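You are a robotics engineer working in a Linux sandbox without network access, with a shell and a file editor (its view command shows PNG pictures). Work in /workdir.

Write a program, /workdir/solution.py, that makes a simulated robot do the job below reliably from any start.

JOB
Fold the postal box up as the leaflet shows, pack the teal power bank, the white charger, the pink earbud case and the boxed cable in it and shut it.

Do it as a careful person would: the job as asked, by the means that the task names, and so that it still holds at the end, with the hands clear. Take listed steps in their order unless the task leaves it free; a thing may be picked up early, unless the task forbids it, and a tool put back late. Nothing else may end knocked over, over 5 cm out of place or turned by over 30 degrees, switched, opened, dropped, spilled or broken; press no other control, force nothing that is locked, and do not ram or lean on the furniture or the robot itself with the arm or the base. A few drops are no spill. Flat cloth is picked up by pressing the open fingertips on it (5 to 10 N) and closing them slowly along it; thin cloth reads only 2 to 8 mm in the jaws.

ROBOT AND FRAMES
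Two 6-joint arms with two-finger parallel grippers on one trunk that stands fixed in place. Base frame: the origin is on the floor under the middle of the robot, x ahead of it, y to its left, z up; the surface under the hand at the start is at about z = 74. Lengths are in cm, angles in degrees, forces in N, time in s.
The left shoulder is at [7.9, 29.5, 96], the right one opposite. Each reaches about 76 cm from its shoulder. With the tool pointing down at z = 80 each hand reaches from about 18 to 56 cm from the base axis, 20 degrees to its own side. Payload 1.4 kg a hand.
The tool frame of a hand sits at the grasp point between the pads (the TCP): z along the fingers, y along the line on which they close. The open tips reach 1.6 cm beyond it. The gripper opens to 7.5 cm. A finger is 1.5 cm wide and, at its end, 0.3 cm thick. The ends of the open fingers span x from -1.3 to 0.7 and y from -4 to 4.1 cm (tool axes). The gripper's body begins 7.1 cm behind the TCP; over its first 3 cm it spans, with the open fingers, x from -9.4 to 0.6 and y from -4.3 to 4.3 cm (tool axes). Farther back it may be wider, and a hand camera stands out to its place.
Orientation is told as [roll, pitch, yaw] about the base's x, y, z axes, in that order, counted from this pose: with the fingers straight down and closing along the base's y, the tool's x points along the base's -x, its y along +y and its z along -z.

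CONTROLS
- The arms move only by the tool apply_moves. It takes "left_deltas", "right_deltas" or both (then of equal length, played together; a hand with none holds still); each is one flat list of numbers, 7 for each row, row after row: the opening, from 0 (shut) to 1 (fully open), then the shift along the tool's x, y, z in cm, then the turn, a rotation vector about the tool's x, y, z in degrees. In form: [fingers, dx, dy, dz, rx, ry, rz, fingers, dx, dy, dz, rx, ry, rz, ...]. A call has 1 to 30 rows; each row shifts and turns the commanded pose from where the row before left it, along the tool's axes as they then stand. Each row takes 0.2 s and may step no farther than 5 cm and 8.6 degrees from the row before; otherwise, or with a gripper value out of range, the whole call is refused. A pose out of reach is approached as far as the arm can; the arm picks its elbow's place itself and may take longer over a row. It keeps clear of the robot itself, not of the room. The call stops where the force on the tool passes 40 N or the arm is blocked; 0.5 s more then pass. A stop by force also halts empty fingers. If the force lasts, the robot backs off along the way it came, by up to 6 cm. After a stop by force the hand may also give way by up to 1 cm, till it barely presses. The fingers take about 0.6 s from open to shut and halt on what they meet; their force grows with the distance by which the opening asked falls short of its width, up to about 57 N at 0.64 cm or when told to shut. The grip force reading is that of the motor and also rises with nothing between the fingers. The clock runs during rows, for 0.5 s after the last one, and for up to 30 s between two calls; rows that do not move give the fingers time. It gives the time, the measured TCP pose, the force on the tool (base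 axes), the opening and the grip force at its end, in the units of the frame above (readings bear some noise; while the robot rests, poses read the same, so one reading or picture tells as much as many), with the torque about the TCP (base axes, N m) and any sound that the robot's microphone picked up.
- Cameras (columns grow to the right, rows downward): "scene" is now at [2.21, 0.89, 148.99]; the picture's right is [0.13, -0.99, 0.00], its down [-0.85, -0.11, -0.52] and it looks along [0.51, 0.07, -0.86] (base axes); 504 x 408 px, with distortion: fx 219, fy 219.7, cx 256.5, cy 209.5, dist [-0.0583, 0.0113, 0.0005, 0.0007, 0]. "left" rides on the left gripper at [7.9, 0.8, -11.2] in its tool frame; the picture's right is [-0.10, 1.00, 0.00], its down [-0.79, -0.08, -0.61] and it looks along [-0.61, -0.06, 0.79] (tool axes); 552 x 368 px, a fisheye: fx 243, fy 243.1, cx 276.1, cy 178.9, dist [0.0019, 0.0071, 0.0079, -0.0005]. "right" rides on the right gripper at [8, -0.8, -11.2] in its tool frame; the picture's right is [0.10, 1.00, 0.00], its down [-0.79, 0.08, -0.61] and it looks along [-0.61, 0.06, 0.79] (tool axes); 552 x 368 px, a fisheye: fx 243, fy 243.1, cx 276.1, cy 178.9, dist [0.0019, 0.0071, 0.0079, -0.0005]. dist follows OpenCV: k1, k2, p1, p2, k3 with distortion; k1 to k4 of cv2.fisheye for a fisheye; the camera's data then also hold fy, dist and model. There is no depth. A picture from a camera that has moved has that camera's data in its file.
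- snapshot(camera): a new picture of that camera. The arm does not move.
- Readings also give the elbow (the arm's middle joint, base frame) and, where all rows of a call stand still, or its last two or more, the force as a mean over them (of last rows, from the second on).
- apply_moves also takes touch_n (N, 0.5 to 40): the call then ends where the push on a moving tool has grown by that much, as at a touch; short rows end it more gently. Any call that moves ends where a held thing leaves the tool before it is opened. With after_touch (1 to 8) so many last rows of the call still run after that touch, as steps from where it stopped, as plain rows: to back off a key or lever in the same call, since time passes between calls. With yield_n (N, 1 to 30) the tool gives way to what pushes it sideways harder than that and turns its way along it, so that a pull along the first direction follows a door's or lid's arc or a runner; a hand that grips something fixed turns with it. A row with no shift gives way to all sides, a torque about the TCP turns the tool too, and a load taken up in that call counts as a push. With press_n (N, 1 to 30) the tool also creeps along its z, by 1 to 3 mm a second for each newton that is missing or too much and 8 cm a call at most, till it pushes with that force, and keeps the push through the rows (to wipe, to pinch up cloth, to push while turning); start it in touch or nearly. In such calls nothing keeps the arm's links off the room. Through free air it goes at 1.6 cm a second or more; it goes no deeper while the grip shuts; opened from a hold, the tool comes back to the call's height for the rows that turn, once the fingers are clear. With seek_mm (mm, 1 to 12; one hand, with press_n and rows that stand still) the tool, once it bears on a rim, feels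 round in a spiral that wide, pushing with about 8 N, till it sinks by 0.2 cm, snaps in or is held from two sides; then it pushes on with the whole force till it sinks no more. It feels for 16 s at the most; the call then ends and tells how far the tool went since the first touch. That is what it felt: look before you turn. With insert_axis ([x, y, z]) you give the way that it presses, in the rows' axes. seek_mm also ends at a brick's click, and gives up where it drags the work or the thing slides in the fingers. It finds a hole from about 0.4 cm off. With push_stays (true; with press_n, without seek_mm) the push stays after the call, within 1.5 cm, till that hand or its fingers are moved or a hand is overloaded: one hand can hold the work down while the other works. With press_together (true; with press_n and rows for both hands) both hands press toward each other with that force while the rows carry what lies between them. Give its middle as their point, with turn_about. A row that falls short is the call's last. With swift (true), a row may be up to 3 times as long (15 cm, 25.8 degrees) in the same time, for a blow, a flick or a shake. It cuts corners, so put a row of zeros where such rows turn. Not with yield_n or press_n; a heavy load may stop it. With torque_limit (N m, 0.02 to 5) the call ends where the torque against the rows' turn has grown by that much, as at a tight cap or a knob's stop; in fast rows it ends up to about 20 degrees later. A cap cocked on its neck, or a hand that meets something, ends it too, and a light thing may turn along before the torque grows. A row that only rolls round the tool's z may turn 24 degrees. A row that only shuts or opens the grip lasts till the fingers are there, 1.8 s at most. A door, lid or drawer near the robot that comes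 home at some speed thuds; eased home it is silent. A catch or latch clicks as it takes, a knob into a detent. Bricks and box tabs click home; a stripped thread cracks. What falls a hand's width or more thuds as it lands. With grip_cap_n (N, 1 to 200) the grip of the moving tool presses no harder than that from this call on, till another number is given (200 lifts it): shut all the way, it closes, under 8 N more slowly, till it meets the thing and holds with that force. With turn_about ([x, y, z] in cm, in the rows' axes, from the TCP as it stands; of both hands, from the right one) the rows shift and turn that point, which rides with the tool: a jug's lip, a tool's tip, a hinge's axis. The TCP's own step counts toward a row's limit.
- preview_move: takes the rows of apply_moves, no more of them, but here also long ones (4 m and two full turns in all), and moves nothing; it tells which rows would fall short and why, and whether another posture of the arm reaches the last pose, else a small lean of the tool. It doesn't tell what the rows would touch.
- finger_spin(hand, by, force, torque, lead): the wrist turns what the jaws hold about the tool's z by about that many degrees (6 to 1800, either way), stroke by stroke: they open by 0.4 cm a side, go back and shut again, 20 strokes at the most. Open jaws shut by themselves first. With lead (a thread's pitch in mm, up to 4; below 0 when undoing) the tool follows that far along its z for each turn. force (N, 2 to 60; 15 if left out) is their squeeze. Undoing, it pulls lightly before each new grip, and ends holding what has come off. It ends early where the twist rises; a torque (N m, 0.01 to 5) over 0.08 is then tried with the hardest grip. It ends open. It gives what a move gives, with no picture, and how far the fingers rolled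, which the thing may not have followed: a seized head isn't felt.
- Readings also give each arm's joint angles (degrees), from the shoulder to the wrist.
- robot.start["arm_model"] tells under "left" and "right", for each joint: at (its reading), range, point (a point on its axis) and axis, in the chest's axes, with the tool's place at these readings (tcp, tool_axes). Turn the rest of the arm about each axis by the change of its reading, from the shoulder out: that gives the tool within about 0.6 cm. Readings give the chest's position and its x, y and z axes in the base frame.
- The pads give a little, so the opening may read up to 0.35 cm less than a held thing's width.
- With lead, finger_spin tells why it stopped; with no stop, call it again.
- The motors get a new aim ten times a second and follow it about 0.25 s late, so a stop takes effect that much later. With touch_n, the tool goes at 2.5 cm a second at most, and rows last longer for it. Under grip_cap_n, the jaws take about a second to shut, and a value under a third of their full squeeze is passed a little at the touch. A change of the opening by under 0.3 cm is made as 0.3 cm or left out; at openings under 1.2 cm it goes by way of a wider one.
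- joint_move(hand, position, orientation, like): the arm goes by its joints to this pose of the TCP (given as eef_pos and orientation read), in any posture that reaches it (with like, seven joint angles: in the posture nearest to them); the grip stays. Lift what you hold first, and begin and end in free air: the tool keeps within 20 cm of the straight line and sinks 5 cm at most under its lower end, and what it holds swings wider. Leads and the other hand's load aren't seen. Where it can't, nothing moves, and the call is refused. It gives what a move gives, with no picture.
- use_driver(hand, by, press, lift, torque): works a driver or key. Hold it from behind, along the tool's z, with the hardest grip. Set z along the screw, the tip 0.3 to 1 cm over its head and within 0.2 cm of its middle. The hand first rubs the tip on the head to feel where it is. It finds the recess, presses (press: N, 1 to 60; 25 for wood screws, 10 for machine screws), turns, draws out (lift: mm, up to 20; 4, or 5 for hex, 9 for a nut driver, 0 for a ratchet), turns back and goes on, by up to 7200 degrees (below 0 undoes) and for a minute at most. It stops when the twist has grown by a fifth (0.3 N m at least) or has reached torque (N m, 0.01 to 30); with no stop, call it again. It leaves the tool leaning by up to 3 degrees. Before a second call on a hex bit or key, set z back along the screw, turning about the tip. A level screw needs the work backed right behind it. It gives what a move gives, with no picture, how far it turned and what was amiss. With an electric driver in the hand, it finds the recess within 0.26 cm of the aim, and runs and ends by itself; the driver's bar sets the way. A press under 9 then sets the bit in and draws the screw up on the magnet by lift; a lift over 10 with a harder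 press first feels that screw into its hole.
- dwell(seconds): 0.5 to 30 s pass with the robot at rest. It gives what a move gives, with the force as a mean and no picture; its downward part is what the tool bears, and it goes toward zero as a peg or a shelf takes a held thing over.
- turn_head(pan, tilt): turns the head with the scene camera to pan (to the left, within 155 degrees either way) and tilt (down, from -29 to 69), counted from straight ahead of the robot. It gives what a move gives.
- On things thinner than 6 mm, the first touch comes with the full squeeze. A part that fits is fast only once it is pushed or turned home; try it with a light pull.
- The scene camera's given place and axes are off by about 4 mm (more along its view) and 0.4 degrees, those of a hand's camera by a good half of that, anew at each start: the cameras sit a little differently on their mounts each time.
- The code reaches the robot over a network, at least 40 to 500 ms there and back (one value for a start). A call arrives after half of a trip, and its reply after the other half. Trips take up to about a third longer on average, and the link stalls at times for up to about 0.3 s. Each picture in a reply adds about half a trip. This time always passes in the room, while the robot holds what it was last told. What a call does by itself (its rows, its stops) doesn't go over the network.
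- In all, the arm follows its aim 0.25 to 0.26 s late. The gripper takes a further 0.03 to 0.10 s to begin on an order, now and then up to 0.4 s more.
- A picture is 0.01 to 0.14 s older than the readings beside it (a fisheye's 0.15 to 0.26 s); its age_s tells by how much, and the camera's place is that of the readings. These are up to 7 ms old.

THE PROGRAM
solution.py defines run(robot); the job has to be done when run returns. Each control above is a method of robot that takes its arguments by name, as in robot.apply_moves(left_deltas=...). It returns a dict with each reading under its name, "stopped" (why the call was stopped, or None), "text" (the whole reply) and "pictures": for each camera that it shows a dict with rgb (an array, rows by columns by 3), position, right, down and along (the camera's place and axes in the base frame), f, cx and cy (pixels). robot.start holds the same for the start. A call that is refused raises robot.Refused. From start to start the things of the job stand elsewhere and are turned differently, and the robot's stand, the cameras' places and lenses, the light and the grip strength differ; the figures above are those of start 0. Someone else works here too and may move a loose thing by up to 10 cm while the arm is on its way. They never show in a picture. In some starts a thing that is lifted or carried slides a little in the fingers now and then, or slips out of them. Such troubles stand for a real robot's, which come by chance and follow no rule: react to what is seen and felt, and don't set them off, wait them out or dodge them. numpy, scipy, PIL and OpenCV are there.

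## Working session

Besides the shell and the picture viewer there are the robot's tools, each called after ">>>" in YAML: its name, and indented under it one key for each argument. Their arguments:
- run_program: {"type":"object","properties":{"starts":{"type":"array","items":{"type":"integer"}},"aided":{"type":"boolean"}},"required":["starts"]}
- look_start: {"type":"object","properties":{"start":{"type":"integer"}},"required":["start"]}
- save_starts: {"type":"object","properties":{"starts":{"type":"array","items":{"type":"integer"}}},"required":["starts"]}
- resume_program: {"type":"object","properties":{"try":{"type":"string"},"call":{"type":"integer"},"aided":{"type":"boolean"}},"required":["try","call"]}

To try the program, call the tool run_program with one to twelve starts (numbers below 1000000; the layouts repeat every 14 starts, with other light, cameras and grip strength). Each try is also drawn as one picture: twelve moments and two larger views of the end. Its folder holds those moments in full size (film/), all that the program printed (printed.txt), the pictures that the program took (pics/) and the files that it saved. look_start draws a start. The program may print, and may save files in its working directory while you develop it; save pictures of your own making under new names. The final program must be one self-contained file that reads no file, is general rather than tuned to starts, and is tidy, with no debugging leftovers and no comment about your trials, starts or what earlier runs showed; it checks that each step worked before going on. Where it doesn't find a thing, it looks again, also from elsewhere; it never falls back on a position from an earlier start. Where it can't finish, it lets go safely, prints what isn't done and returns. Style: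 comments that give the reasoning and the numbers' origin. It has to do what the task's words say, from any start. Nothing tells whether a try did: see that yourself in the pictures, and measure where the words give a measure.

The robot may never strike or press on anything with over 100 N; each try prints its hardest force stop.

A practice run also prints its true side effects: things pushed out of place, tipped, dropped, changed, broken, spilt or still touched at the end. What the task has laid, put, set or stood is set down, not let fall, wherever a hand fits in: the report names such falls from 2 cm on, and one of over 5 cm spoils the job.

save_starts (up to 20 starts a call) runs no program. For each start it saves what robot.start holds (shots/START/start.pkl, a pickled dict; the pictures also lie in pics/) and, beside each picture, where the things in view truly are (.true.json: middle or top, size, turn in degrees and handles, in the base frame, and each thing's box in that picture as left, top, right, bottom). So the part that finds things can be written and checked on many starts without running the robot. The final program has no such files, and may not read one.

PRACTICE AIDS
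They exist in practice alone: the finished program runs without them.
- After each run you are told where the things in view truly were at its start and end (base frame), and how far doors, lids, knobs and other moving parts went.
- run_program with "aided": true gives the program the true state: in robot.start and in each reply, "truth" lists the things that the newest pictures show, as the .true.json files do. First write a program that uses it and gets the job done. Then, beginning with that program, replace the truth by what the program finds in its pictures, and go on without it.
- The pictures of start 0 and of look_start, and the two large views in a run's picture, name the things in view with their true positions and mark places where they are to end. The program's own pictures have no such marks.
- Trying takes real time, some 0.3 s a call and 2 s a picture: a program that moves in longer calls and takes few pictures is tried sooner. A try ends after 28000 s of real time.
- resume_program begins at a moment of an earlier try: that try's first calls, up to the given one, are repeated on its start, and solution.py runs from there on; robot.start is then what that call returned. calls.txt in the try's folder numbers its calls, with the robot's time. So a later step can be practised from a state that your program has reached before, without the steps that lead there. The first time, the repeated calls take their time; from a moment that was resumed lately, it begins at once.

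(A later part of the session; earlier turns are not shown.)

```bash
cd /workdir; ls; wc -l src/*.py; cat final.sh; cat runs/114_start54/detail.txt | cut -c1-220 | head -150
```

```text
__pycache__
detail.txt
dev
final.sh
mk.sh
pics
rm.sh
rs.sh
runs
shots
solution.py
src
src_078
src_097
src_102
src_104
src_110
src_111
src_111b
src_114
start0
tmp
   105 src/a_geom.py
   478 src/b_see.py
   193 src/c_move.py
   222 src/d_crease.py
   267 src/k_job.py
   421 src/m_fold.py
   186 src/p_pack.py
    74 src/t_run.py
   157 src/y_dev.py
  2103 total
#!/bin/bash
# final.sh : builds the self-contained solution.py without the debugging lines
cd /workdir; python - <<'P'
import glob
out=[]
for line in ''.join(open(f).read() for f in sorted(glob.glob('src/[a-x]_*.py'))).split('\n'):
    if line.endswith('#D'): continue
    out.append(line[4:-2].rstrip() if line.endswith('#U') else line)
open('solution.py','w').write('\n'.join(out))
P
python -m py_compile solution.py; grep -nE "DEV|NOTE|\blog\(|brief\(|tell\(|ITEMLOG|#D|#U" solution.py | grep -v np.log
  v1 s c4 0.90 at 47.1,-17.9,12 err[-0.1  0.2 -0.5]
  v2 r c7 0.93 at 47.9,-17.8,12 err[ 0.7  0.3 -0.4] [ 2.7 -3.6 -6.6] [-0.2 -0.   0.3]
== near side call 7
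  v3 r c10 0.91 at 47.9,-17.8,12 err[ 0.7  0.3 -0.2] [ 2.5 -4.1 -6.6] [-0.2 -0.   0.1]
drag z0.0 [-8.9  2.8  0. ]
  v4 r c20 0.89 at 41.0,-15.6,13 err[ 0.7  0.2 -0.7] [ 2.8 -3.7 -6.8] [-0.2  0.   0.1]
near side from 0.0 d1.0 z0.0 (-3.6) (-3.0) r-3: S0 w6.5 r-3: S6 w5.9 N12 r-3: S6 w5.9 r-3: S8 w5.6 r-3: S15 w5.4 r3: S14 w5.4 N20~6; r9: S13 w5.3~12; r15: S12 w5.3~19; r21: S10 w5.2~26; r27: S-2 w5.1~31; peak 31
  v5 r c39 0.87 at 41.2,-15.8,13 err[ 0.9  0.  -0.7] [ 2.9 -4.4 -6.6] [-0.2  0.   0.1] near side 10/11
  v6 r c42 0.81 at 41.2,-15.9,13 err[ 0.9 -0.1 -0.7] [ 3.3 -3.2 -6.6] [-0.2  0.  -0.1] near side 9/11
near side from 8.9 d2.2 z0.1 (-3.3) (-2.7) (-2.4) (-2.5) (-2.7) (-2.8) (-3.0) r-3: S-2 w7.5 r-3: S1 w7.0 r-3: S2 w7.0 r-3: S16 w7.0 r3: S11 w6.9~17; r9: S6 w6.8~26; r13: S4 w6.7~31; r15: S8 w6.4~33; r19: S3 w6.3~38; r21:
  v7 r c72 0.86 at 41.3,-15.9,13 err[ 0.9  0.  -0.6] [ 2.7 -4.3 -6.6] [-0.2 -0.   0.1] near side 32/27
  v8 r c75 0.85 at 41.2,-16.0,13 err[ 0.8 -0.1 -0.7] [ 3.4 -3.  -6.6] [-0.2  0.  -0. ] near side 24/27
near side from 24.2 d2.5 z0.0 (-3.3) (-2.7) r-3: S-1 w7.5 r-3: S2 w7.0 r-3: S3 w7.0 N19 r-3: S11 w6.8 r3: S1 w6.7~33; r6: S8 w6.4~37; r9: S1 w6.3~42; r12: S7 w6.1~45; r15: S3 w6.0~51; r18: S6 w5.8~54; r21: S4 w5.7~60; r2
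  v9 r c102 0.86 at 41.3,-16.0,13 err[ 0.7 -0.  -0.7] [ 2.6 -3.9 -6.6] [-0.2  0.   0.1] near side 45/39
  v10 r c105 0.84 at 41.4,-16.1,13 err[ 0.8 -0.1 -0.8] [ 3.4 -2.8 -6.6] [-0.2  0.   0.1] near side 38/39
near side from 37.9 d3.1 z-0.1 r-2: S-2 w7.5 r-2: S0 w7.0 r-2: S-1 w6.9 r-2: S1 w6.7~42; r-2: S1 w6.4~46; r-2: S2 w6.0~52; r-2: S1 w5.7~56; r-2: S2 w5.5~60; r-2: S2 w5.1~65; r-2: S0 w4.8~68; r-2: S0 w4.5~72; r-2: S1 w4.2
  v11 r c138 0.90 at 41.7,-16.1,13 err[0.8 0.1 0.2] [ 2.7 -4.2 -6.6] [-0.2  0.   0.1] near side 72/74
drag z0.0 [-2.7  1.1  0. ]
  v12 r c148 0.90 at 39.5,-15.1,14 err[0.8 0.1 0. ] [ 2.6 -4.  -6.8] [-0.2  0.   0.1]
near side from 71.7 d5.3 z0.0 r10: S2 w7.1~79; r18: S-1 w6.7~89; r26: S2 w6.4~98; r32: S5 w6.0~105; r32: S3 w5.7~109; r32: S1 w5.3~113; r32: S2 w5.0~117; r32: S3 w4.7~121; r32: S4 w4.3~127; r32: S3 w4.0~133; r32: S7 w3.7
  v13 r c168 0.90 at 39.5,-15.3,14 err[ 0.9 -0.  -0.1] [ 2.8 -4.1 -6.6] [-0.2  0.   0.1] near side 78/79
== far side call 168
  v14 r c171 0.86 at 39.4,-15.2,14 err[ 0.8  0.1 -0.2] [ 2.8 -4.2 -6.6] [-0.2 -0.   0.2]
far side from 0.0 d1.0 z-0.0 (-1.2) (0.0) (-0.6) (-1.2) (-0.9) (-1.0) (-1.1) r-1: S0 w6.5 N12 r-1: S-1 w5.8 r-1: S-1 w5.8 r-1: S7 w5.6 r-1: S10 w5.4 r2: S10 w5.4~3; r8: S10 w5.4~10; r12: S9 w5.3~14; r15: S9 w5.3~17; r19:
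  v15 r c198 0.84 at 39.2,-15.1,14 err[0.8 0.3 0. ] [ 2.6 -4.1 -6.7] [-0.2  0.   0.2] far side 4/5
  v16 r c201 0.86 at 39.3,-15.1,14 err[0.9 0.3 0.3] [ 2.3 -3.7 -6.6] [-0.2  0.   0.3] far side 6/5
far side from 5.7 d1.0 z0.0 (-1.2) (-1.8) (-1.5) (-1.3) (-1.4) r-1: S0 w6.6 r-1: S-2 w5.8 N11 r-1: S-2 w5.8 r-1: S4 w5.5 r-1: S6 w5.2 r-1: S7 w5.0 r-1: S5 w4.6 peak 6
  v17 r c220 0.81 at 38.7,-15.3,14 err[0.7 0.2 0.2] [ 2.6 -4.  -6.6] [-0.1  0.   0.2] far side 6/8
  v18 r c223 0.86 at 38.8,-15.3,14 err[0.8 0.2 0.4] [ 2.6 -3.6 -6.7] [-0.2  0.   0.3] far side 10/8
far side from 9.6 d2.2 z0.0 (-0.9) (-1.5) r-1: S-1 w7.5 r-1: S0 w7.0 N11 r-1: S0 w7.0 r-1: S0 w6.7 r-1: S12 w6.5 r5: S11 w6.5~17; r11: S7 w6.4~25; r14: S5 w6.4~30; r18: S5 w6.4~35; r21: S4 w6.4~40; r24: S3 w6.0~42; r27: 
  v19 r c251 0.86 at 38.8,-15.3,14 err[ 0.8  0.3 -0.5] [ 2.7 -4.2 -6.6] [-0.2  0.   0.2] far side 7/12
  v20 r c254 0.84 at 38.9,-15.3,15 err[ 0.9  0.3 -0.2] [ 2.5 -3.9 -6.7] [-0.2  0.   0.4] far side 14/12
   STOP bear<lift_flap<stroke stopped in row 1 (right hand): force 40 N 
far side from 13.9 d2.3 z0.0 (-0.9) (-1.5) (-1.2) (-0.9) r-1: S0 w7.5 r-1: S0 w7.0 r-1: S0 w7.0 r-1: S0 w6.7 r-1: S12 w6.6 r5: S9 w6.5~21; r9: S8 w6.4~26; r12: S4 w6.4~31; r15: S-2 w6.0 N2 peak 14
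  v21 r c276 0.85 at 38.4,-15.4,15 err[ 0.8  0.3 -0.2] [ 2.7 -4.2 -6.6] [-0.1  0.   0.2] far side 8/12
  v22 r c279 0.85 at 38.4,-15.5,15 err[ 0.8  0.2 -0.1] [ 2.7 -3.8 -6.7] [-0.2  0.   0.4] far side 16/12
far side from 15.9 d2.3 z0.0 (-0.9) (-1.5) (-1.2) (-0.9) (-0.6) r-1: S-2 w7.5 N12 r-1: S0 w7.0 r-1: S0 w7.0 r-1: S5 w6.7 r3: S3 w6.7~20; r5: S9 w6.4~24; r9: S7 w6.4~28; r12: S4 w6.3~33; r15: S11 w6.2~36; r21: S5 w6.0~45;
  v23 r c311 0.82 at 37.8,-15.6,15 err[ 0.8  0.3 -0.7] [ 2.8 -4.3 -6.7] [-0.1  0.   0.2] far side 42/26
  v24 r c314 0.85 at 37.9,-15.6,16 err[ 0.9  0.3 -0.4] [ 3.1 -4.  -6.7] [-0.2  0.   0.4] far side 31/26
far side from 31.4 d2.8 z0.0 r-2: S-1 w7.5 r-2: S0 w7.0 r-2: S0 w7.0 r-2: S2 w6.7 r-2: S-4 w6.3 r-2: S12 w6.2 r4: S6 w6.0~40; r7: S-2 w6.0~45; r10: S5 w5.7~49; r13: S-1 w5.7~54; r16: S1 w5.4~59; r18: S6 w5.1~61; r22: S3 
  v25 r c339 0.85 at 36.2,-16.2,17 err[ 0.8  0.3 -1.1] [ 2.7 -4.  -7. ] [-0.1  0.   0.2] far side 43/34
  v26 r c342 0.86 at 36.3,-16.2,18 err[ 0.9  0.3 -0.5] [ 3.2 -3.9 -6.8] [-0.2  0.   0.4] far side 39/34
drag z0.0 [2.7 1.2 0. ]
  v27 r c352 0.85 at 39.3,-15.3,16 err[ 0.7  0.1 -0.5] [ 2.7 -3.9 -6.2] [-0.2  0.   0.2] far side 40/34
far side from 39.7 d3.2 z0.1 r-2: S-2 w7.5 r-2: S0 w7.0 r-2: S0 w7.0 N19 r-2: S3 w6.7~43; r-2: S9 w6.5~43; r1: S2 w6.3~49; r1: S7 w6.2~49; r5: S1 w6.0~56; r5: S6 w5.8~56; r8: S2 w5.7~63; r8: S6 w5.5~63; r12: S2 w5.4~70; 
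  v28 r c387 0.86 at 38.8,-15.3,16 err[ 0.7  0.3 -0.1] [ 2.7 -3.9 -6.8] [-0.1  0.   0.2] far side 79/77
== bring call 387
  v29 r c390 0.88 at 38.6,-15.4,16 err[ 0.5  0.2 -0. ] [ 2.4 -2.7 -6.7] [-0.2  0.   0.2]
  v30 r c399 0.91 at 40.0,-14.1,2 err[ 0.7 -0.3 -0.4] [ 2.6 -2.8 -6.8] [-0.2  0.   0.1]
  v31 l c406 0.93 at 40.0,-14.1,2 err[ 0.5 -0.7 -1.4] [ 3.9 -3.  -3.1] [-0.4  0.6  0.7]
== front ears call 406
  v32 l c412 0.90 at 40.0,-14.1,2 err[ 0.1 -0.3  0.6] [ 4.  -3.2 -1. ] [-1.6  0.8  0.5] near front ear 68/68
  v33 l c419 0.90 at 40.0,-14.1,2 err[-0.  -0.1  1.6] [ 4.  -3.2 -0.1] [-1.1  0.3 -0. ] far front ear 85/84
== bring call 423
  v34 r c426 0.89 at 40.7,-13.9,1 err[ 0.5 -0.   0.6] [ 2.7 -2.6 -6.4] [-0.2  0.   0.2]
  v35 l c433 0.89 at 40.7,-13.9,1 err[ 0.6 -0.2 -0.4] [ 4.  -3.3 -2.3] [ 1.  -0.5 -0.4]
== front call 433
  v36 l c445 0.81 at 40.7,-13.9,1 err[ 0.4 -0.2 -0.4] [ 3.8 -3.7 -0.8] [ 0.5 -0.5 -0.8] front wall 40/40 near front ear 69/89
   STOP seat_tabs<roll_front<fold_front stopped in row 2 (left hand): force 40 N 
  v37 l c489 0.84 at 40.7,-13.9,1 err[ 0.  -1.  -1.4] [ 3.2 -3.7 -4.1] [ 0.3 -1.3 -0.3] wall top 46/31 inner wall 59/71 near front ear 69/79 far side 82/77
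== bring call 493
  v38 r c496 0.86 at 41.2,-13.0,1 err[ 0.5 -0.1 -0.7] [ 3.  -2.3 -6.9] [-0.2 -0.   0.2] wall top 45/31 inner wall 58/71 near front ear 70/79
  v39 r c505 0.87 at 40.0,-13.8,1 err[ 0.7 -0.1 -0.6] [ 2.9 -2.5 -6.8] [-0.2 -0.   0.2] wall top 44/31 inner wall 58/71 near front ear 70/77
  v40 l c512 0.81 at 40.0,-13.8,1 err[ 0.6 -0.4 -1.6] [ 4.  -3.1 -2.4] [ 1.1 -0.8 -0.4] wall top 43/31 inner wall 56/71 near front ear 70/80
== front call 512
  v41 l c551 0.81 at 40.0,-13.8,1 err[ 0.3 -0.8 -0.6] [ 3.5 -3.8 -3.9] [ 0.5 -1.1 -0.2] inner wall 65/70 near front ear 69/80
== bring call 555
  v42 r c558 0.87 at 40.3,-13.1,2 err[ 0.6 -0.1 -0. ] [ 2.9 -2.  -6.8] [-0.2 -0.   0.3] inner wall 64/70 near front ear 70/80
  v43 l c565 0.78 at 40.3,-13.1,2 err[ 0.4 -0.2 -1. ] [ 4.1 -2.8 -2.1] [ 0.8 -0.4 -0.3] inner wall 62/70 near front ear 69/80
== front call 565
  v44 l c603 0.82 at 40.3,-13.1,2 err[-0.1 -0.9 -1. ] [ 3.4 -3.8 -3.6] [ 0.1 -1.2 -0.3] wall top 46/31 inner wall 59/71 near front ear 69/79 far side 82/77
SETBACK the front wall does not lock 607
  v45 s c615 0.92 at 40.1,-11.8,3 err[-0.3  0.4 -0.2] near front ear 68/79
  v46 r c618 0.90 at 41.0,-12.2,3 err[ 0.6  0.  -0.2] [ 2.8 -2.6 -6.2] [-0.3  0.1  0.1] wall top 46/31 inner wall 58/71 near front ear 69/79
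== bring call 618
  v47 r c621 0.89 at 41.1,-12.3,3 err[ 0.7 -0.1 -0.3] [ 2.5 -2.7 -6.6] [-0.2  0.   0.1] wall top 46/31 inner wall 58/71 near front ear 69/79
  v48 r c630 0.88 at 40.3,-13.9,1 err[ 0.7 -0.2 -0.3] [ 2.6 -2.8 -6.6] [-0.2  0.   0.2] wall top 45/31 inner wall 58/71 near front ear 70/78
  v49 l c637 0.80 at 40.3,-13.9,1 err[ 0.2 -0.3 -0.3] [ 4.  -2.9 -1.5] [ 0.5 -0.6 -0.5] wall top 43/31 inner wall 56/71 near front ear 69/81
== front call 637
  v50 l c676 0.84 at 40.3,-13.9,1 err[-0.2 -0.7  0.7] [ 3.3 -3.9 -2.3] [-0.3 -1.1 -0.4] wall top 48/38 inner wall 62/70 near front ear 69/80
== bring call 680
  v51 r c683 0.87 at 41.2,-13.3,0 err[ 0.7 -0.1  0.3] [ 2.7 -2.9 -6.5] [-0.2 -0.   0.2] wall top 47/38 inner wall 62/70 near front ear 70/80
  v52 l c690 0.83 at 41.2,-13.3,0 err[-0.2 -0.   1.3] [ 4.  -2.9 -0.6] [-0.2 -0.5 -0.6] wall top 45/38 inner wall 60/70 near side 77/82 near front ear 69/81
== front call 690
   STOP seat_tabs<roll_front<fold_front stopped in row 6 (left hand): force 40 N 
   STOP seat_tabs<roll_front<fold_front stopped in row 18 (left hand): force 44 N 
   STOP seat_tabs<roll_front<fold_front stopped in row 17 (left hand): force 43 N 
  v53 l c729 0.84 at 41.2,-13.3,0 err[-0.7 -0.5  1.3] [ 3.5 -3.8 -2. ] [-0.8 -1.  -0.3] wall top 46/28 inner wall 59/73 near front ear 69/79
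== bring call 733
  v54 r c736 0.85 at 42.6,-12.8,-1 err[ 0.7 -0.   0.5] [ 2.8 -2.7 -6.4] [-0.2 -0.   0.2] wall top 45/28 inner wall 59/73 near front ear 69/79
  v55 r c745 0.86 at 41.2,-14.6,-2 err[ 0.5 -0.1  0.1] [ 2.7 -2.6 -5.9] [-0.2  0.   0.2] wall top 44/28 inner wall 58/73 near front ear 70/78
  v56 l c752 0.84 at 41.2,-14.6,-2 err[-0.8  0.2  2.1] [ 3.9 -2.9  0.8] [-1.2 -0.2 -0.6] wall top 42/28 inner wall 56/73 near side 75/81 near front ear 70/80
== front call 752
   STOP seat_tabs<roll_front<fold_front stopped in row 2 (left hand): force 40 N 
  v57 l c791 0.85 at 41.2,-14.6,-2 err[-1.3 -0.4  2.1] [ 3.4 -3.7 -0.4] [-1.6 -0.8 -0.4] wall top 47/30 inner wall 60/73 near front ear 70/79
SETBACK the front wall does not lock 795
  v58 s c803 0.95 at 42.2,-13.8,-4 err[-0.3  0.4 -0.2] near front ear 69/79
  v59 r c806 0.89 at 43.0,-14.3,-4 err[ 0.5 -0.1 -0.3] [ 2.4 -2.7 -6.2] [-0.3  0.1  0.2] wall top 45/30 inner wall 60/73 near front ear 69/79
== bring call 806
  v60 r c809 0.87 at 43.1,-14.3,-5 err[ 0.6 -0.1 -0.6] [ 2.7 -2.6 -6.5] [-0.2  0.   0.2] wall top 45/30 inner wall 60/73 near front ear 69/79
  v61 r c818 0.80 at 45.2,-14.6,-5 err[0.6 0.2 0.7] [ 3.4 -2.6 -5.7] [-0.2  0.   0.3] wall top 44/25 inner wall 59/65
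  v62 r c827 0.81 at 40.9,-13.5,2 err[ 1.  -0.2 -0.4] [ 2.1 -4.  -6.7] [-0.2 -0.   0. ] wall top 43/24 inner wall 58/63
  v63 l c834 0.66 at 40.9,-13.5,2 err[ 1.  -0.2 -0.4] [ 4.  -3.2 -1.2] [ 1.  -0.6 -0.5] wall top 42/24 inner wall 52/63 near side 81/63
== front call 834
  v64 l c848 0.83 at 40.9,-13.5,2 err[ 1.6 -0.9  1.6] [ 3.3 -2.6 -1.4] [ 2.2 -1.3 -0.3] wall top 43/13 inner wall 46/73 near side 80/75 near front ear 70/84
== bring call 850
  v65 r c853 0.84 at 39.9,-12.6,0 err[ 0.6 -0.   0. ] [ 2.8 -2.4 -6.4] [-0.1 -0.   0.2] wall top 43/13 inner wall 46/73 near front ear 70/84
  v66 l c860 0.79 at 39.9,-12.6,0 err[-1.7  0.8  6. ] [ 4.  -2.1  3. ] [-2.4 -0.1 -0.6] wall top 42/13 inner wall 45/73 near side 75/65 near front ear 69/84
== front call 860
  v67 l c874 0.89 at 39.9,-12.6,0 err[-0.1 -0.1  7. ] [ 3.7 -2.9  4.1] [-0.8 -0.5 -0.2] wall top 42/13 inner wall 48/73 near front ear 69/95
== bring call 876
  v68 r c879 0.83 at 40.9,-12.7,-6 err[ 0.9 -0.2  0.8] [ 2.2 -3.5 -5.7] [-0.2  0.   0.1] wall top 42/13 inner wall 49/73 near front ear 69/95
  v69 r c888 0.82 at 40.5,-12.6,-6 err[ 0.7 -0.1  0.9] [ 2.4 -2.9 -5.8] [-0.2 -0.   0.1] wall top 42/13 inner wall 48/73 near front ear 69/95
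  v70 r c897 0.80 at 43.7,-13.6,-8 err[0.8 0.  0.6] [ 2.9 -3.2 -5.8] [-0.2 -0.   0.2] wall top 41/13 inner wall 48/73 near front ear 69/94
  v71 r c906 0.83 at 45.5,-14.1,-10 err[0.4 0.1 0.4] [ 3.3 -1.8 -5.8] [-0.2  0.   0.4] wall top 40/13 inner wall 47/73 near front ear 69/94
  v72 l c913 0.82 at 45.5,-14.1,-10 err[0.1 0.1 0.4] [ 3.9 -2.2 -1.5] [ 0.5 -0.3 -0.6] wall top 39/13 inner wall 46/73 near side 69/63 near front ear 69/94
== front call 913
  v73 l c927 0.83 at 45.5,-14.1,-10 err[ 0.7 -0.2  1.4] [ 3.7 -2.3 -1.2] [ 1.1 -0.6 -0.3] wall top 36/13 inner wall 53/73 near side 70/64 near front ear 69/95
SETBACK the front wall does not lock 929
```

```bash
cd /workdir; cat src/m_fold.py
```

```text
    # ------------------------------------------------------------ the front wall

    def finger(self, hand, blank, point, lean, opening, which=0, force=(0, 0, 0), pitch=0.):
        """A pose with the jaws along the box and the fingers leaning toward its front by `lean`,
        such that a fingertip (`which`: -1 the back one, 1 the front one) is at a point of the box."""
        R = blank.axes() @ straddle(Y, 1, lean, -pitch)
        tip = blank.world(point)
        return (*pushing(hand, tip - R @ [0, which * opening / 2, TIP], R, tip, blank.axes() @ force), opening)

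    def bring(self, x, y, yaw):
        stage(self, 'bring')  #D
        x, y = self.spot(x, y, yaw)
        self.inspect('near side')
        for _ in range(3):
            if np.hypot(x - self.blank.x, y - self.blank.y) < 1.5 and abs(yaw - self.blank.yaw) < 3:
                return
            self.place(x, y, yaw)
            self.inspect('near side')
            brief('p')  #D

    def at_front(self, ahead, z, lean, opening, press=0, which=-1):
        """The left hand, leaning away from the box, with a fingertip `ahead` of the front wall's foot."""
        return self.finger('left', self.blank, [-1.8, FRONT + ahead, z], -lean, opening, which, (0, 0, -press), 14)

    def face_front(self, angle):
        """The right hand holds the near side at `angle`, and the left one looks at the front."""
        self.bring(40, -14, 1)
        grip = self.take_side(lean=28, v=-4)
        self.arms.move({'right': [grip(self.blank, -0.2, angle=angle)]}, step=1.5)
        self.blank.bent['near side'] = angle
        self.arms.travel('left', *self.at_front(8, 10, 30, SPAN), self.clearance())
        self.align({'near side': 5})
        return grip

    def push_ear(self, name, peak):
        """The left hand's shut fingers push a front ear round its crease to `peak` degrees."""
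        blank, side, start = self.blank, np.sign(PANELS[name][1][0]), self.blank.bent[name]

        def at(angle, rise=0.):
            F, t = Blank(blank.x, blank.y, blank.yaw, {**blank.bent, name: angle}).frames()[name]
            # the fingertips' middle is 0.65 cm from the corner of them that leads
            return self.finger('left', blank, blank.local(F @ [side * 11.9, 12.1, -0.65] + t) + rise * Z, -38, 0, pitch=19 * side)

        self.arms.move({'left': [at(start - 34, 5)]})
        self.arms.move({'left': [at(angle) for angle in np.linspace(start - 34, peak - 10, 9)]}, step=2)
        self.arms.settle('left', *at(peak))
        state(self, 'pushed')  #D
        self.arms.move({'left': [at(peak - 30), at(peak - 60), at(peak - 60, 5), self.at_front(8, 10, 30, SPAN)]}, step=3)
        self.blank.bent[name] = max(start, springs_back_to(peak))
        self.align({name: 15})

    def fold_front_ears(self):
        """The ears are to stay at about 68 degrees. With less they catch on the rising wall; with
        much more they don't lean on it, and its inner half would sweep them into the box."""
        grip = self.face_front(86.)
        stage(self, 'front ears')  #D
        for name in ('near front ear', 'far front ear'):
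            for peak in (130, 140, 150, None):
                if self.blank.bent[name] >= 62:
                    break
                if peak is None:
                    raise Trouble(f'the {name} does not stay in')
                self.push_ear(name, peak)
                brief(f"{self.blank.bent[name]:.0f}/{tell(name, PANELS[name][0])}")  #D
        # that has spread the far side a little, which would lift its ear into the wall's way
        path = [(13.3, 7.5), (13.3, 3.6), (10.1, 3.6), (13, 3.6), (13, 7.5)]
        self.arms.move({'left': [self.finger('left', self.blank, [u, 6, z], -35, 0, pitch=25) for u, z in path]}, step=2)
        state(self, 'nudged')  #D
        self.release_side(grip)
        self.blank.bent['near side'] = 78.
        self.park('left')

    def get_under_front(self, grip, reach, opening):
        """The right hand lifts the blank till the left one has a fingertip under the front wall."""
        rise = np.interp(self.blank.bent['front wall'], [0, 17], [4.5, 0])
        self.arms.move({'right': [grip(self.blank, rise)], 'left': [self.at_front(13, 9, 55, opening)]}, step=2)
        lag = self.arms.settle('left', *self.at_front(12.5, 2, 60, opening, which=1))
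        p, R, _ = self.at_front(reach, 1.3, 60, opening, which=1)
        self.arms.move({'left': [(p + lag, R, opening)]}, step=1)
        state(self, 'under')  #D
        # while its side leans outward, an ear's tip stands high enough for the wall to push it in
        self.arms.move({'right': [grip(self.blank, 0), grip(self.blank, -0.2, angle=78)]}, step=1.5)

    def raise_front(self, grip):
        """As a loose slot round the inner wall, the left jaws keep the wall's three panels in
        line while they swing it up."""
        def slot(angle, radius=7., opening=0.9):
            return self.at_front(radius * cos(angle), CARD / 2 + radius * sin(angle), 90 - angle, opening, which=0)

        self.get_under_front(grip, 7.9, 5)
        self.arms.move({'left': [slot(30)]}, still=3)
        self.arms.move({'left': [slot(angle) for angle in range(40, 91, 10)]}, step=1, still=2)
        state(self, 'up')  #D
        self.arms.move({'right': [grip(self.blank, -0.2, angle=90)]}, step=1.5)
        self.arms.move({'left': [slot(80), slot(70), slot(62), slot(58, 9, 3.5), slot(55, 13, 3.5), self.at_front(9, 10, 40, SPAN)]}, step=1.5)
        self.blank.bent.update({'front wall': 40., 'near side': 90.})
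        self.align({'front wall': 15, 'wall top': 4, 'inner wall': 4, 'near side': 5, 'far side': 4})
        state(self, 'looked')  #D
        if self.blank.bent['front wall'] < 28:
            raise Trouble('the front wall has stayed down')

    def hook_front(self):
        """One fingertip stands the wall up against the ears and leans its inner half over them. It
        bears near the edge, for the sake of leverage, and the other finger keeps clear."""
        at = self.at_front
        self.arms.move({'left': [at(12, 7, 58, 2.8)]})
        self.arms.settle('left', *at(11.5, 3.6, 58, 2.8))
        path = [at(8.8 * cos(a), 8.8 * sin(a), lean, 2.8) for a, lean in ((24, 58), (42, 58), (55, 53), (70, 48))]
        self.arms.move({'left': path + [at(1.5, 9.1, 45, 3.5)]}, step=1)
        turns = ((0, 45, 4.1), (20, 45, 4.7), (40, 40, 5.3), (60, 30, 5.3), (75, 20, 5.3))
        self.arms.move({'left': [at(-4.35 * sin(a), HIGH + 0.1 + 4.3 * cos(a), lean, wide) for a, lean, wide in turns]}, step=0.7)
        for step in ((-4.35, 5.1, 10, 5., 6), (-4.2, 4.1, 5, 4.6, 8), (-4.1, 3.1, 2, 4.6, 8), (-3.8, 2.2, 2, 4.2, 6)):
            self.arms.move({'left': [at(*step)]}, step=0.6)

    def stand_front(self, grip):
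        """A wall that was rolled before is hooked already: stand it up between wide jaws."""
        at = self.at_front
        if self.blank.bent['front wall'] < 28:
            self.get_under_front(grip, 3.5, SPAN)
        else:
            self.arms.move({'left': [at(11, 3, 50, SPAN, which=1), at(5, 1.8, 50, SPAN, which=1)]}, step=1.5)
        self.arms.move({'left': [at(2.3, 2.6, 45, SPAN, which=1)]}, step=1)
        self.arms.move({'right': [grip(self.blank, -0.2, angle=90)]}, step=1.5)
        self.arms.move({'left': [at(0, 3, 45, SPAN, which=1), at(0, 3, 45, 4.2, which=1), at(-2.4, 5.4, 35, 3.3, 3)]}, step=0.7)

    def seat_tabs(self):
        """With the left jaws astride the rolled wall, bring its tabs into the floor's slots. A hard
        pinch carries them there. The jaws then ease to about 16 N and slide down the wall, so that
        their friction draws its inner half down till the tabs click."""
        at = self.at_front
        self.arms.clicks = 0
        for z, lean in ((1.3, 2), (2.3, -3), (2.3, 2), (2.3, -5)):
            self.arms.move({'left': [at(-0.4, z, lean + 1, 0, which=0)]}, step=0.2, still=4)
            state(self, 'pinched')  #D
            width = float(self.arms.get('left', 'gripper_width'))
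            if not self.has_front():
                break
            self.arms.move({'left': [at(-0.4, z, lean, width - 0.15, 10, 0)]}, step=0.2, still=2)
            for down, push in ((0.4, 20), (0.7, 27)):
                if not self.arms.clicks:
                    self.arms.move({'left': [at(-0.4, z - down, lean, width - 0.15, push, 0)]}, step=0.2, still=2)
                    state(self, f'slid {self.arms.clicks}')  #D
            self.arms.move({'left': [at(-0.4, z - 0.2, lean, width + 0.2, 0, 0)]}, step=0.3, still=2)
            if self.arms.clicks:
                break
            self.arms.move({'left': [at(-0.6, 2.3, 2, 1.7, which=0)]}, step=0.5, still=1)
        self.arms.shift('left', 0, 4.5, still=2)
        self.arms.move({'left': [at(-0.4, 7, 2, 4.5, which=0), at(0, 9, 8, SPAN, which=0)]}, step=2)

    def roll_front(self):
        """The left hand rolls the wall's inner half over the ears, pinches the two halves together
        and draws the tabs into the floor, while the right hand holds the near side upright."""
        grip, bent = self.face_front(80.), self.blank.bent
        stage(self, 'front')  #D
        self.states = [{}, LOCKED, *UNLOCKED]
        if bent['wall top'] + bent['inner wall'] > 70:
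            self.stand_front(grip)
        else:
            if bent['front wall'] < 28:
                self.raise_front(grip)
            self.arms.move({'right': [grip(self.blank, -0.2, angle=90)]}, step=1.5)
            self.hook_front()
        state(self, 'hooked')  #D
        # The inner finger now bears close to the creases, where an ear can't act as a fulcrum,
        # and follows the inner half down while the outer finger backs the wall.
        for step in ((-1.8, 4., 8, 2.3, 8), (-1.65, 2.6, 2, 2.1, 4), (-1.5, 1.3, 0, 1.9, 2)):
            self.arms.move({'left': [self.at_front(*step)]}, step=0.6)
            state(self, 'down')  #D
        self.seat_tabs()
        state(self, 'let go')  #D
        self.release_side(grip)
        self.align({'front wall': 5, 'wall top': 7, 'inner wall': 7, 'near side': 4, 'far side': 4}, [LOCKED, *UNLOCKED])
        self.arms.move({'left': [self.at_front(8, 10, 30, SPAN)]})
        brief('clicks', self.arms.clicks, f"{self.blank.bent['front wall']:.0f}/" + tell('front wall', 'wall top', 'inner wall'))  #D

    def fold_front(self):
        for _ in range(3):
            self.roll_front()
            if self.blank.bent['front wall'] > 85 and self.blank.bent['inner wall'] > 85:
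                self.blank.bent.update(LOCKED)
                self.states = [{}]
                return
            self.park('left')
        raise Trouble('the front wall does not lock')

    # ------------------------------------------------------------ carrying the box

    def take_front(self, u, pitch, height):
        """The left hand pinches the rolled wall, to steady and to carry the box."""
        def at(z, opening):
            return self.finger('left', self.blank, [u, FRONT - 0.35, z], 0, opening, pitch=pitch)

        self.arms.travel('left', *self.at_front(7, 10, 30, SPAN))
        self.look('left')
        self.arms.move({'left': [at(7, 3.5)]})
        self.arms.move({'left': [at(height, 3.5)]}, step=1.5)
        self.arms.move({'left': [at(height, 0)]}, still=3)
        if not self.has_front():
            raise Trouble('the left hand has missed the front wall')
        p, R, _ = at(height, 0)
        self.taken, self.grip, self.held = (u, pitch, height), (self.blank.local(p), self.blank.axes().T @ R), self.blank

    def has_front(self):
        """Whether the left jaws hold the wall, which is three layers of card thick."""
        return 0.3 < self.arms.get('left', 'gripper_width') < 1.4

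    def release_front(self):
        if self.held:
            if self.held.tilt:
                self.carry(self.held.x, self.held.y, self.held.yaw)
            self.blank = Blank(self.held.x, self.held.y, self.held.yaw, self.blank.bent)
            self.taken = self.held = None
            self.arms.shift('left', 0, 3., still=2)
            self.arms.shift('left', 6 * Z, step=2)

    def carried(self, blank, rise=0.):
        """The pose in which the left hand, which has the front wall, holds the box as `blank`."""
        return blank.world(self.grip[0]) + rise * Z, blank.axes() @ self.grip[1], 0

    def carry(self, x, y, yaw, tilt=0.):
        """Move, turn and tip the box by its front wall."""
        goal = Blank(x, y, yaw, self.blank.bent, tilt)
        self.arms.move({'left': [self.carried(self.held, 0.4), self.carried(goal, 0.4), self.carried(goal)]}, step=1.5, angle=3, still=2)
        self.blank = self.held = goal

    def present(self, way, x, y, yaw, tilt=0.):
        """Have the left hand hold the box this `way`, at a place where the right one can work on it."""
        place = (*self.spot(x, y, yaw), yaw, tilt)
        if self.taken != way or not self.has_front():
            self.park('right')
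            self.release_front()
            self.take_front(*way)
        away = np.abs(np.subtract(place, (self.held.x, self.held.y, self.held.yaw, self.held.tilt))).max()
        if away > 4:
            self.park('right')
        if away > 1:
            self.carry(*place)
        if not self.has_front():
            raise Trouble('the box has slipped from the left hand')

    def fold_in(self, name, enough, peak, presented=None, gap=None, steady=None):
        """Fold a flap till it stays at `enough` degrees: by twisting it to `peak` and, if it has
        a `gap`, by hemming it."""
        stage(self, name)  #D
        for _ in range(5):
            if self.blank.bent[name] >= enough:
                return
            if presented:
                self.present(*presented)
            if gap is None or self.blank.bent[name] < 36:
                self.twist(name, peak, steady)
                peak += 10 * (self.blank.bent[name] > 20)
            else:
                self.hem(name, gap)
                gap = max(gap - 0.35, 0)
            brief(f"{self.blank.bent[name]:.0f}/{tell(name, *[PANELS[name][0]] * ('front' in name))}")  #D
        if self.blank.bent[name] < enough:
            raise Trouble(f'the {name} does not stay in')

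    # ------------------------------------------------------------ the back wall and the lid

    def behind(self, blank, angle, lean=45., opening=0., radius=18.):
        """The right hand with its front fingertip on a circle round the back wall's foot."""
        return self.finger('right', blank, [0, BACK - radius * cos(angle), radius * sin(angle)], lean, opening, 1, pitch=26)

    def raise_back(self):
        """The left hand tips the box so that the lid rises off the table; the right one gets
        under it and pushes the back wall upright. The finger keeps its distance from the hinge,
        for it would catch in the tuck flap's crease and buckle the lid if it slid."""
        stage(self, 'back')  #D
        self.present(MIDDLE, 41, -12, 0)
        self.look_at_lid()
        blank, held = Blank(self.blank.x, self.blank.y, self.blank.yaw), self.held
        self.arms.travel('right', *self.behind(blank, 10, 55, radius=27.5), self.clearance())
        self.arms.move({'left': [self.carried(Blank(held.x, held.y, held.yaw, tilt=12))]}, angle=3, still=2)
        if self.arms.move({'right': [self.behind(blank, 7, 55, radius=radius) for radius in (27.5, 22.6)]}, step=1.5):
            raise Trouble('the right hand does not get under the lid')
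        lidstate(self, 'under')  #D
        self.arms.move({'left': [self.carried(held)], 'right': [self.behind(blank, 15, 55, radius=22.7)]}, step=1.5, angle=3)
        arc = [self.behind(blank, angle, np.interp(angle, [45, 80], [55, 45]), radius=22.7) for angle in range(28, 109, 10)]
        self.arms.move({'right': arc}, step=2, still=2)
        lidstate(self, 'up')  #D
        self.arms.move({'right': arc[::-1] + [self.behind(blank, 25, 55, radius=26)]}, step=2.5)
        self.blank.bent.update({'back wall': 35., 'lid': 7.})
        self.look_at_lid()
        brief(f"{self.blank.bent['back wall']:.0f},{self.blank.bent['lid']:.0f}/{tell('back wall', 'lid')}")  #D

    def look_at_lid(self):
        """Look at the open lid and the box from behind and above."""
        p, R, _ = self.finger('right', self.blank, [0, -22, 0], 0, SPAN)
        self.arms.travel('right', *self.arms.raised('right', p, R, self.clearance() + 2), SPAN, self.clearance())
        self.look('right', {'back wall': 12, 'lid': 5})

    def slope(self):
        """How steeply the lid's end stands over the back wall's foot, seen from behind."""
        back, lid = self.blank.bent['back wall'], self.blank.bent['lid']
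        return back + np.degrees(np.arctan2(16.3 * sin(lid), 4.8 + 16.3 * cos(lid)))

    def ajar(self):
        """The lid's slope over the box."""
        return 180 - self.blank.bent['back wall'] - self.blank.bent['lid']

    def on_lid(self, slope, push=0., brace=0.):
        """The right hand's open jaws astride the lid's hinge, one fingertip on the lid. From a slope
        of 35 degrees down the other one is on the back wall, 3.4 cm up, and keeps it upright."""
        along, lean, ahead = (np.interp(slope, [0, 35], ends) for ends in ((7.15, 6.35), (13, 45), (0.5, 0.2)))
        point = [0, BACK + ahead + along * cos(slope) - 0.14 * sin(slope), HIGH + along * sin(slope) + 0.14]
        return self.finger('right', self.blank, point, lean, SPAN, 1, (0, brace, -push), np.interp(slope, [30, 70], [0, 20]))

    def swing_lid(self):
        """The right hand swings the lid over, against the left one as a stop."""
        blank = self.blank
        self.arms.travel('left', *self.finger('left', blank, [0, 12, 9], -35, SPAN))
        self.align()
        self.arms.move({'left': [self.finger('left', blank, point, -55, 0) for point in ([0, 12, 5], [0, 9.4, 3])]}, step=2)
        if blank.bent['lid'] < 17:
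            low = np.clip(self.slope() - 20, 5, 60)
            arc = [self.behind(blank, a, np.interp(a, [30, 60], [55, 45]), SPAN * (a > 50)) for a in np.linspace(low, 100, 9)]
            arc = [self.behind(blank, low, 55, radius=27), *arc, self.on_lid(72), self.on_lid(55)]
        else:
            # A lid whose hinge is creased already would come down while the back wall still leans,
            # with its wings on the ears. So it is pushed right beside the hinge till the wall stands.
            low = np.clip(self.slope() - 25, 18, 35)
            arc = [self.behind(blank, a, 55, 3.3, radius) for a, radius in ((low, 18), (low, 11), (50, 6.4), (70, 6.4), (90, 6.4), (106, 6.4))]
            arc += [self.finger('right', blank, [0, BACK, 3.4], 55, SPAN, -1, pitch=20)]
        self.arms.travel('right', *arc[0], self.clearance())
        stopped = self.arms.move({'right': arc[1:] + [self.on_lid(37)]}, step=1.5)
        lidstate(self, 'over')  #D
        self.arms.move({'left': [self.finger('left', blank, point, lean, 0) for point, lean in (([0, 13, 4], -55), ([0, 15, 9], -35))]}, step=2)
        if stopped and 'force' in stopped:
            raise Trouble('the lid has jammed')

    def tuck_in(self, reach):
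        """The left hand's shut fingers, whose backs taper by 12 degrees, make an upright paddle.
        The tuck flap's edge sticks to it and is carried in and down, till the flap hangs straight
        behind the front wall; for that the soft arm aims at v = `reach`. The right hand then pushes
        the lid down past the paddle. Gives the right hand's poses, now that its offset is known."""
        def paddle(v, z, push=0., lag=0.):
            p, R, _ = self.finger('left', self.blank, [0, v + 0.3, z], -15, 0, force=(0, -push, 0), pitch=16)
            return p + lag, R, 0

        def felt():
            p, R = self.arms.true('right')
            _, v, z = self.blank.local(p + R @ [0, SPAN / 2, TIP])
            return np.degrees(np.arctan2(z - HIGH - 0.14 + high, v - BACK - 0.35))

        def lid(slope, push=0., brace=2.):
            p, R, opening = self.on_lid(slope, push, brace)
            return p + sag - high * Z, R, opening

        sag, high = self.arms.settle('right', *self.on_lid(17)) * Z, 0.
        self.arms.move({'left': [paddle(13, 6.1)]}, step=2)
        self.blank.bent.update({'back wall': 90., 'lid': 70., 'tuck': 50.})
        self.align({'back wall': 3, 'lid': 8, 'tuck': 14, 'slip': 1.5})
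        lidstate(self, f'low {self.ajar():.0f} {felt():.0f}')  #D
        if self.ajar() > 34:
            raise Trouble('the lid does not come down')
        high = np.clip(6.8 * sin(self.ajar() - felt()), -0.4, 1.)      # how much higher the finger is than it reads
        F, t = self.blank.frames()['tuck']
        _, v, z = self.blank.local(F @ [0, -33.9, CARD / 2] + t)
        z = max(z - 1.5, 6)
        lag = self.arms.settle('left', *paddle(v + 1.8, z))
        self.arms.move({'left': [paddle(v, z, 0, lag), paddle(v - 1.3, z, 2, lag)], 'right': [lid(self.ajar()), lid(self.ajar() + 2, 0, 3)]}, step=0.5)
        lidstate(self, f'edge {v:.1f} {z:.1f}')  #D
        self.arms.move({'left': [paddle(reach, 6, 3.5, lag)], 'right': [lid(24, 0, 3)]}, step=0.4, still=2)
        lidstate(self, f'bent {felt():.0f}')  #D
        # the flap drags on the paddle with some 4 N, which takes 10 N at the right finger
        for push in (4, 7, 9, 11, 13, 15, 16):
            self.arms.move({'right': [lid(felt() - 3, push)]}, step=0.3, still=1)
            lidstate(self, f'push {push} {felt():.0f}')  #D
            if felt() < 11:
                break
        # lower than this, a flap that has stayed outside would lose its crease
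        self.arms.move({'left': [paddle(reach + 0.8, 6, 0, lag), paddle(12, 6.5, 0, lag)], 'right': [lid(max(felt(), 7)), lid(7)]}, step=0.6)
        lidstate(self, f'out {felt():.0f}')  #D
        return lid

    def check_lid(self, *states):
        """Measure how far the lid stands open."""
        p, R, _ = self.finger('left', self.blank, [0, 16, 9], -35, 0)
        self.arms.move({'left': [(p, R, None), (p, R, SPAN)]}, step=2)
        self.align({'back wall': 3, 'lid': 6, 'tuck': 6, 'slip': 1.5}, states)
        lidstate(self, 'check')  #D
        brief(f"ajar {self.ajar():.0f}/{tell('back wall', 'lid', 'tuck')}")  #D
        return self.ajar()

    def shut(self):
        """The lid has no catch. The tuck flap is in if the lid stays down when the finger on it
        is lifted; only then is it pressed home."""
        stage(self, 'shut')  #D
        if self.ajar() > 20:
            self.set_down()
            self.park('left')
            self.look_at_lid()
            if self.slope() < 20:
                self.raise_back()
                self.set_down()
                self.look_at_lid()
            self.states = [{}, SHUT, *SPRUNG]
            self.swing_lid()
        else:
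            self.arms.travel('left', *self.finger('left', self.blank, [0, 16, 9], -35, SPAN))
            self.arms.travel('right', *self.on_lid(60))
            self.arms.move({'right': [self.on_lid(37)]}, step=1.5)
        lid = self.on_lid
        for reach in (6.6, 6.15, 6.4, None):
            if self.ajar() < 18:
                break
            if reach is None:
                raise Trouble('the tuck flap does not go in')
            lid = self.tuck_in(reach)
            self.arms.move({'right': [lid(20), lid(37)]}, step=0.8)
            self.check_lid({**SHUT, 'lid': 85.}, {**SPRUNG[0], 'back wall': 86.})
        self.arms.move({'right': [lid(20), lid(10, 0, 2)]}, step=1)
        self.arms.move({'right': [lid(4, 4, 2), lid(-1, 15, 2)]}, step=0.4, still=3)
        lidstate(self, 'pressed')  #D
        self.arms.move({'right': [lid(2), lid(20)]}, step=0.8)
        self.arms.move({'right': [self.on_lid(37), self.on_lid(70), self.behind(self.blank, 75, 45, SPAN, 14)]}, step=1.5)
        if self.check_lid(SHUT, SPRUNG[0]) > 6:
            raise Trouble('the lid does not stay shut')
```

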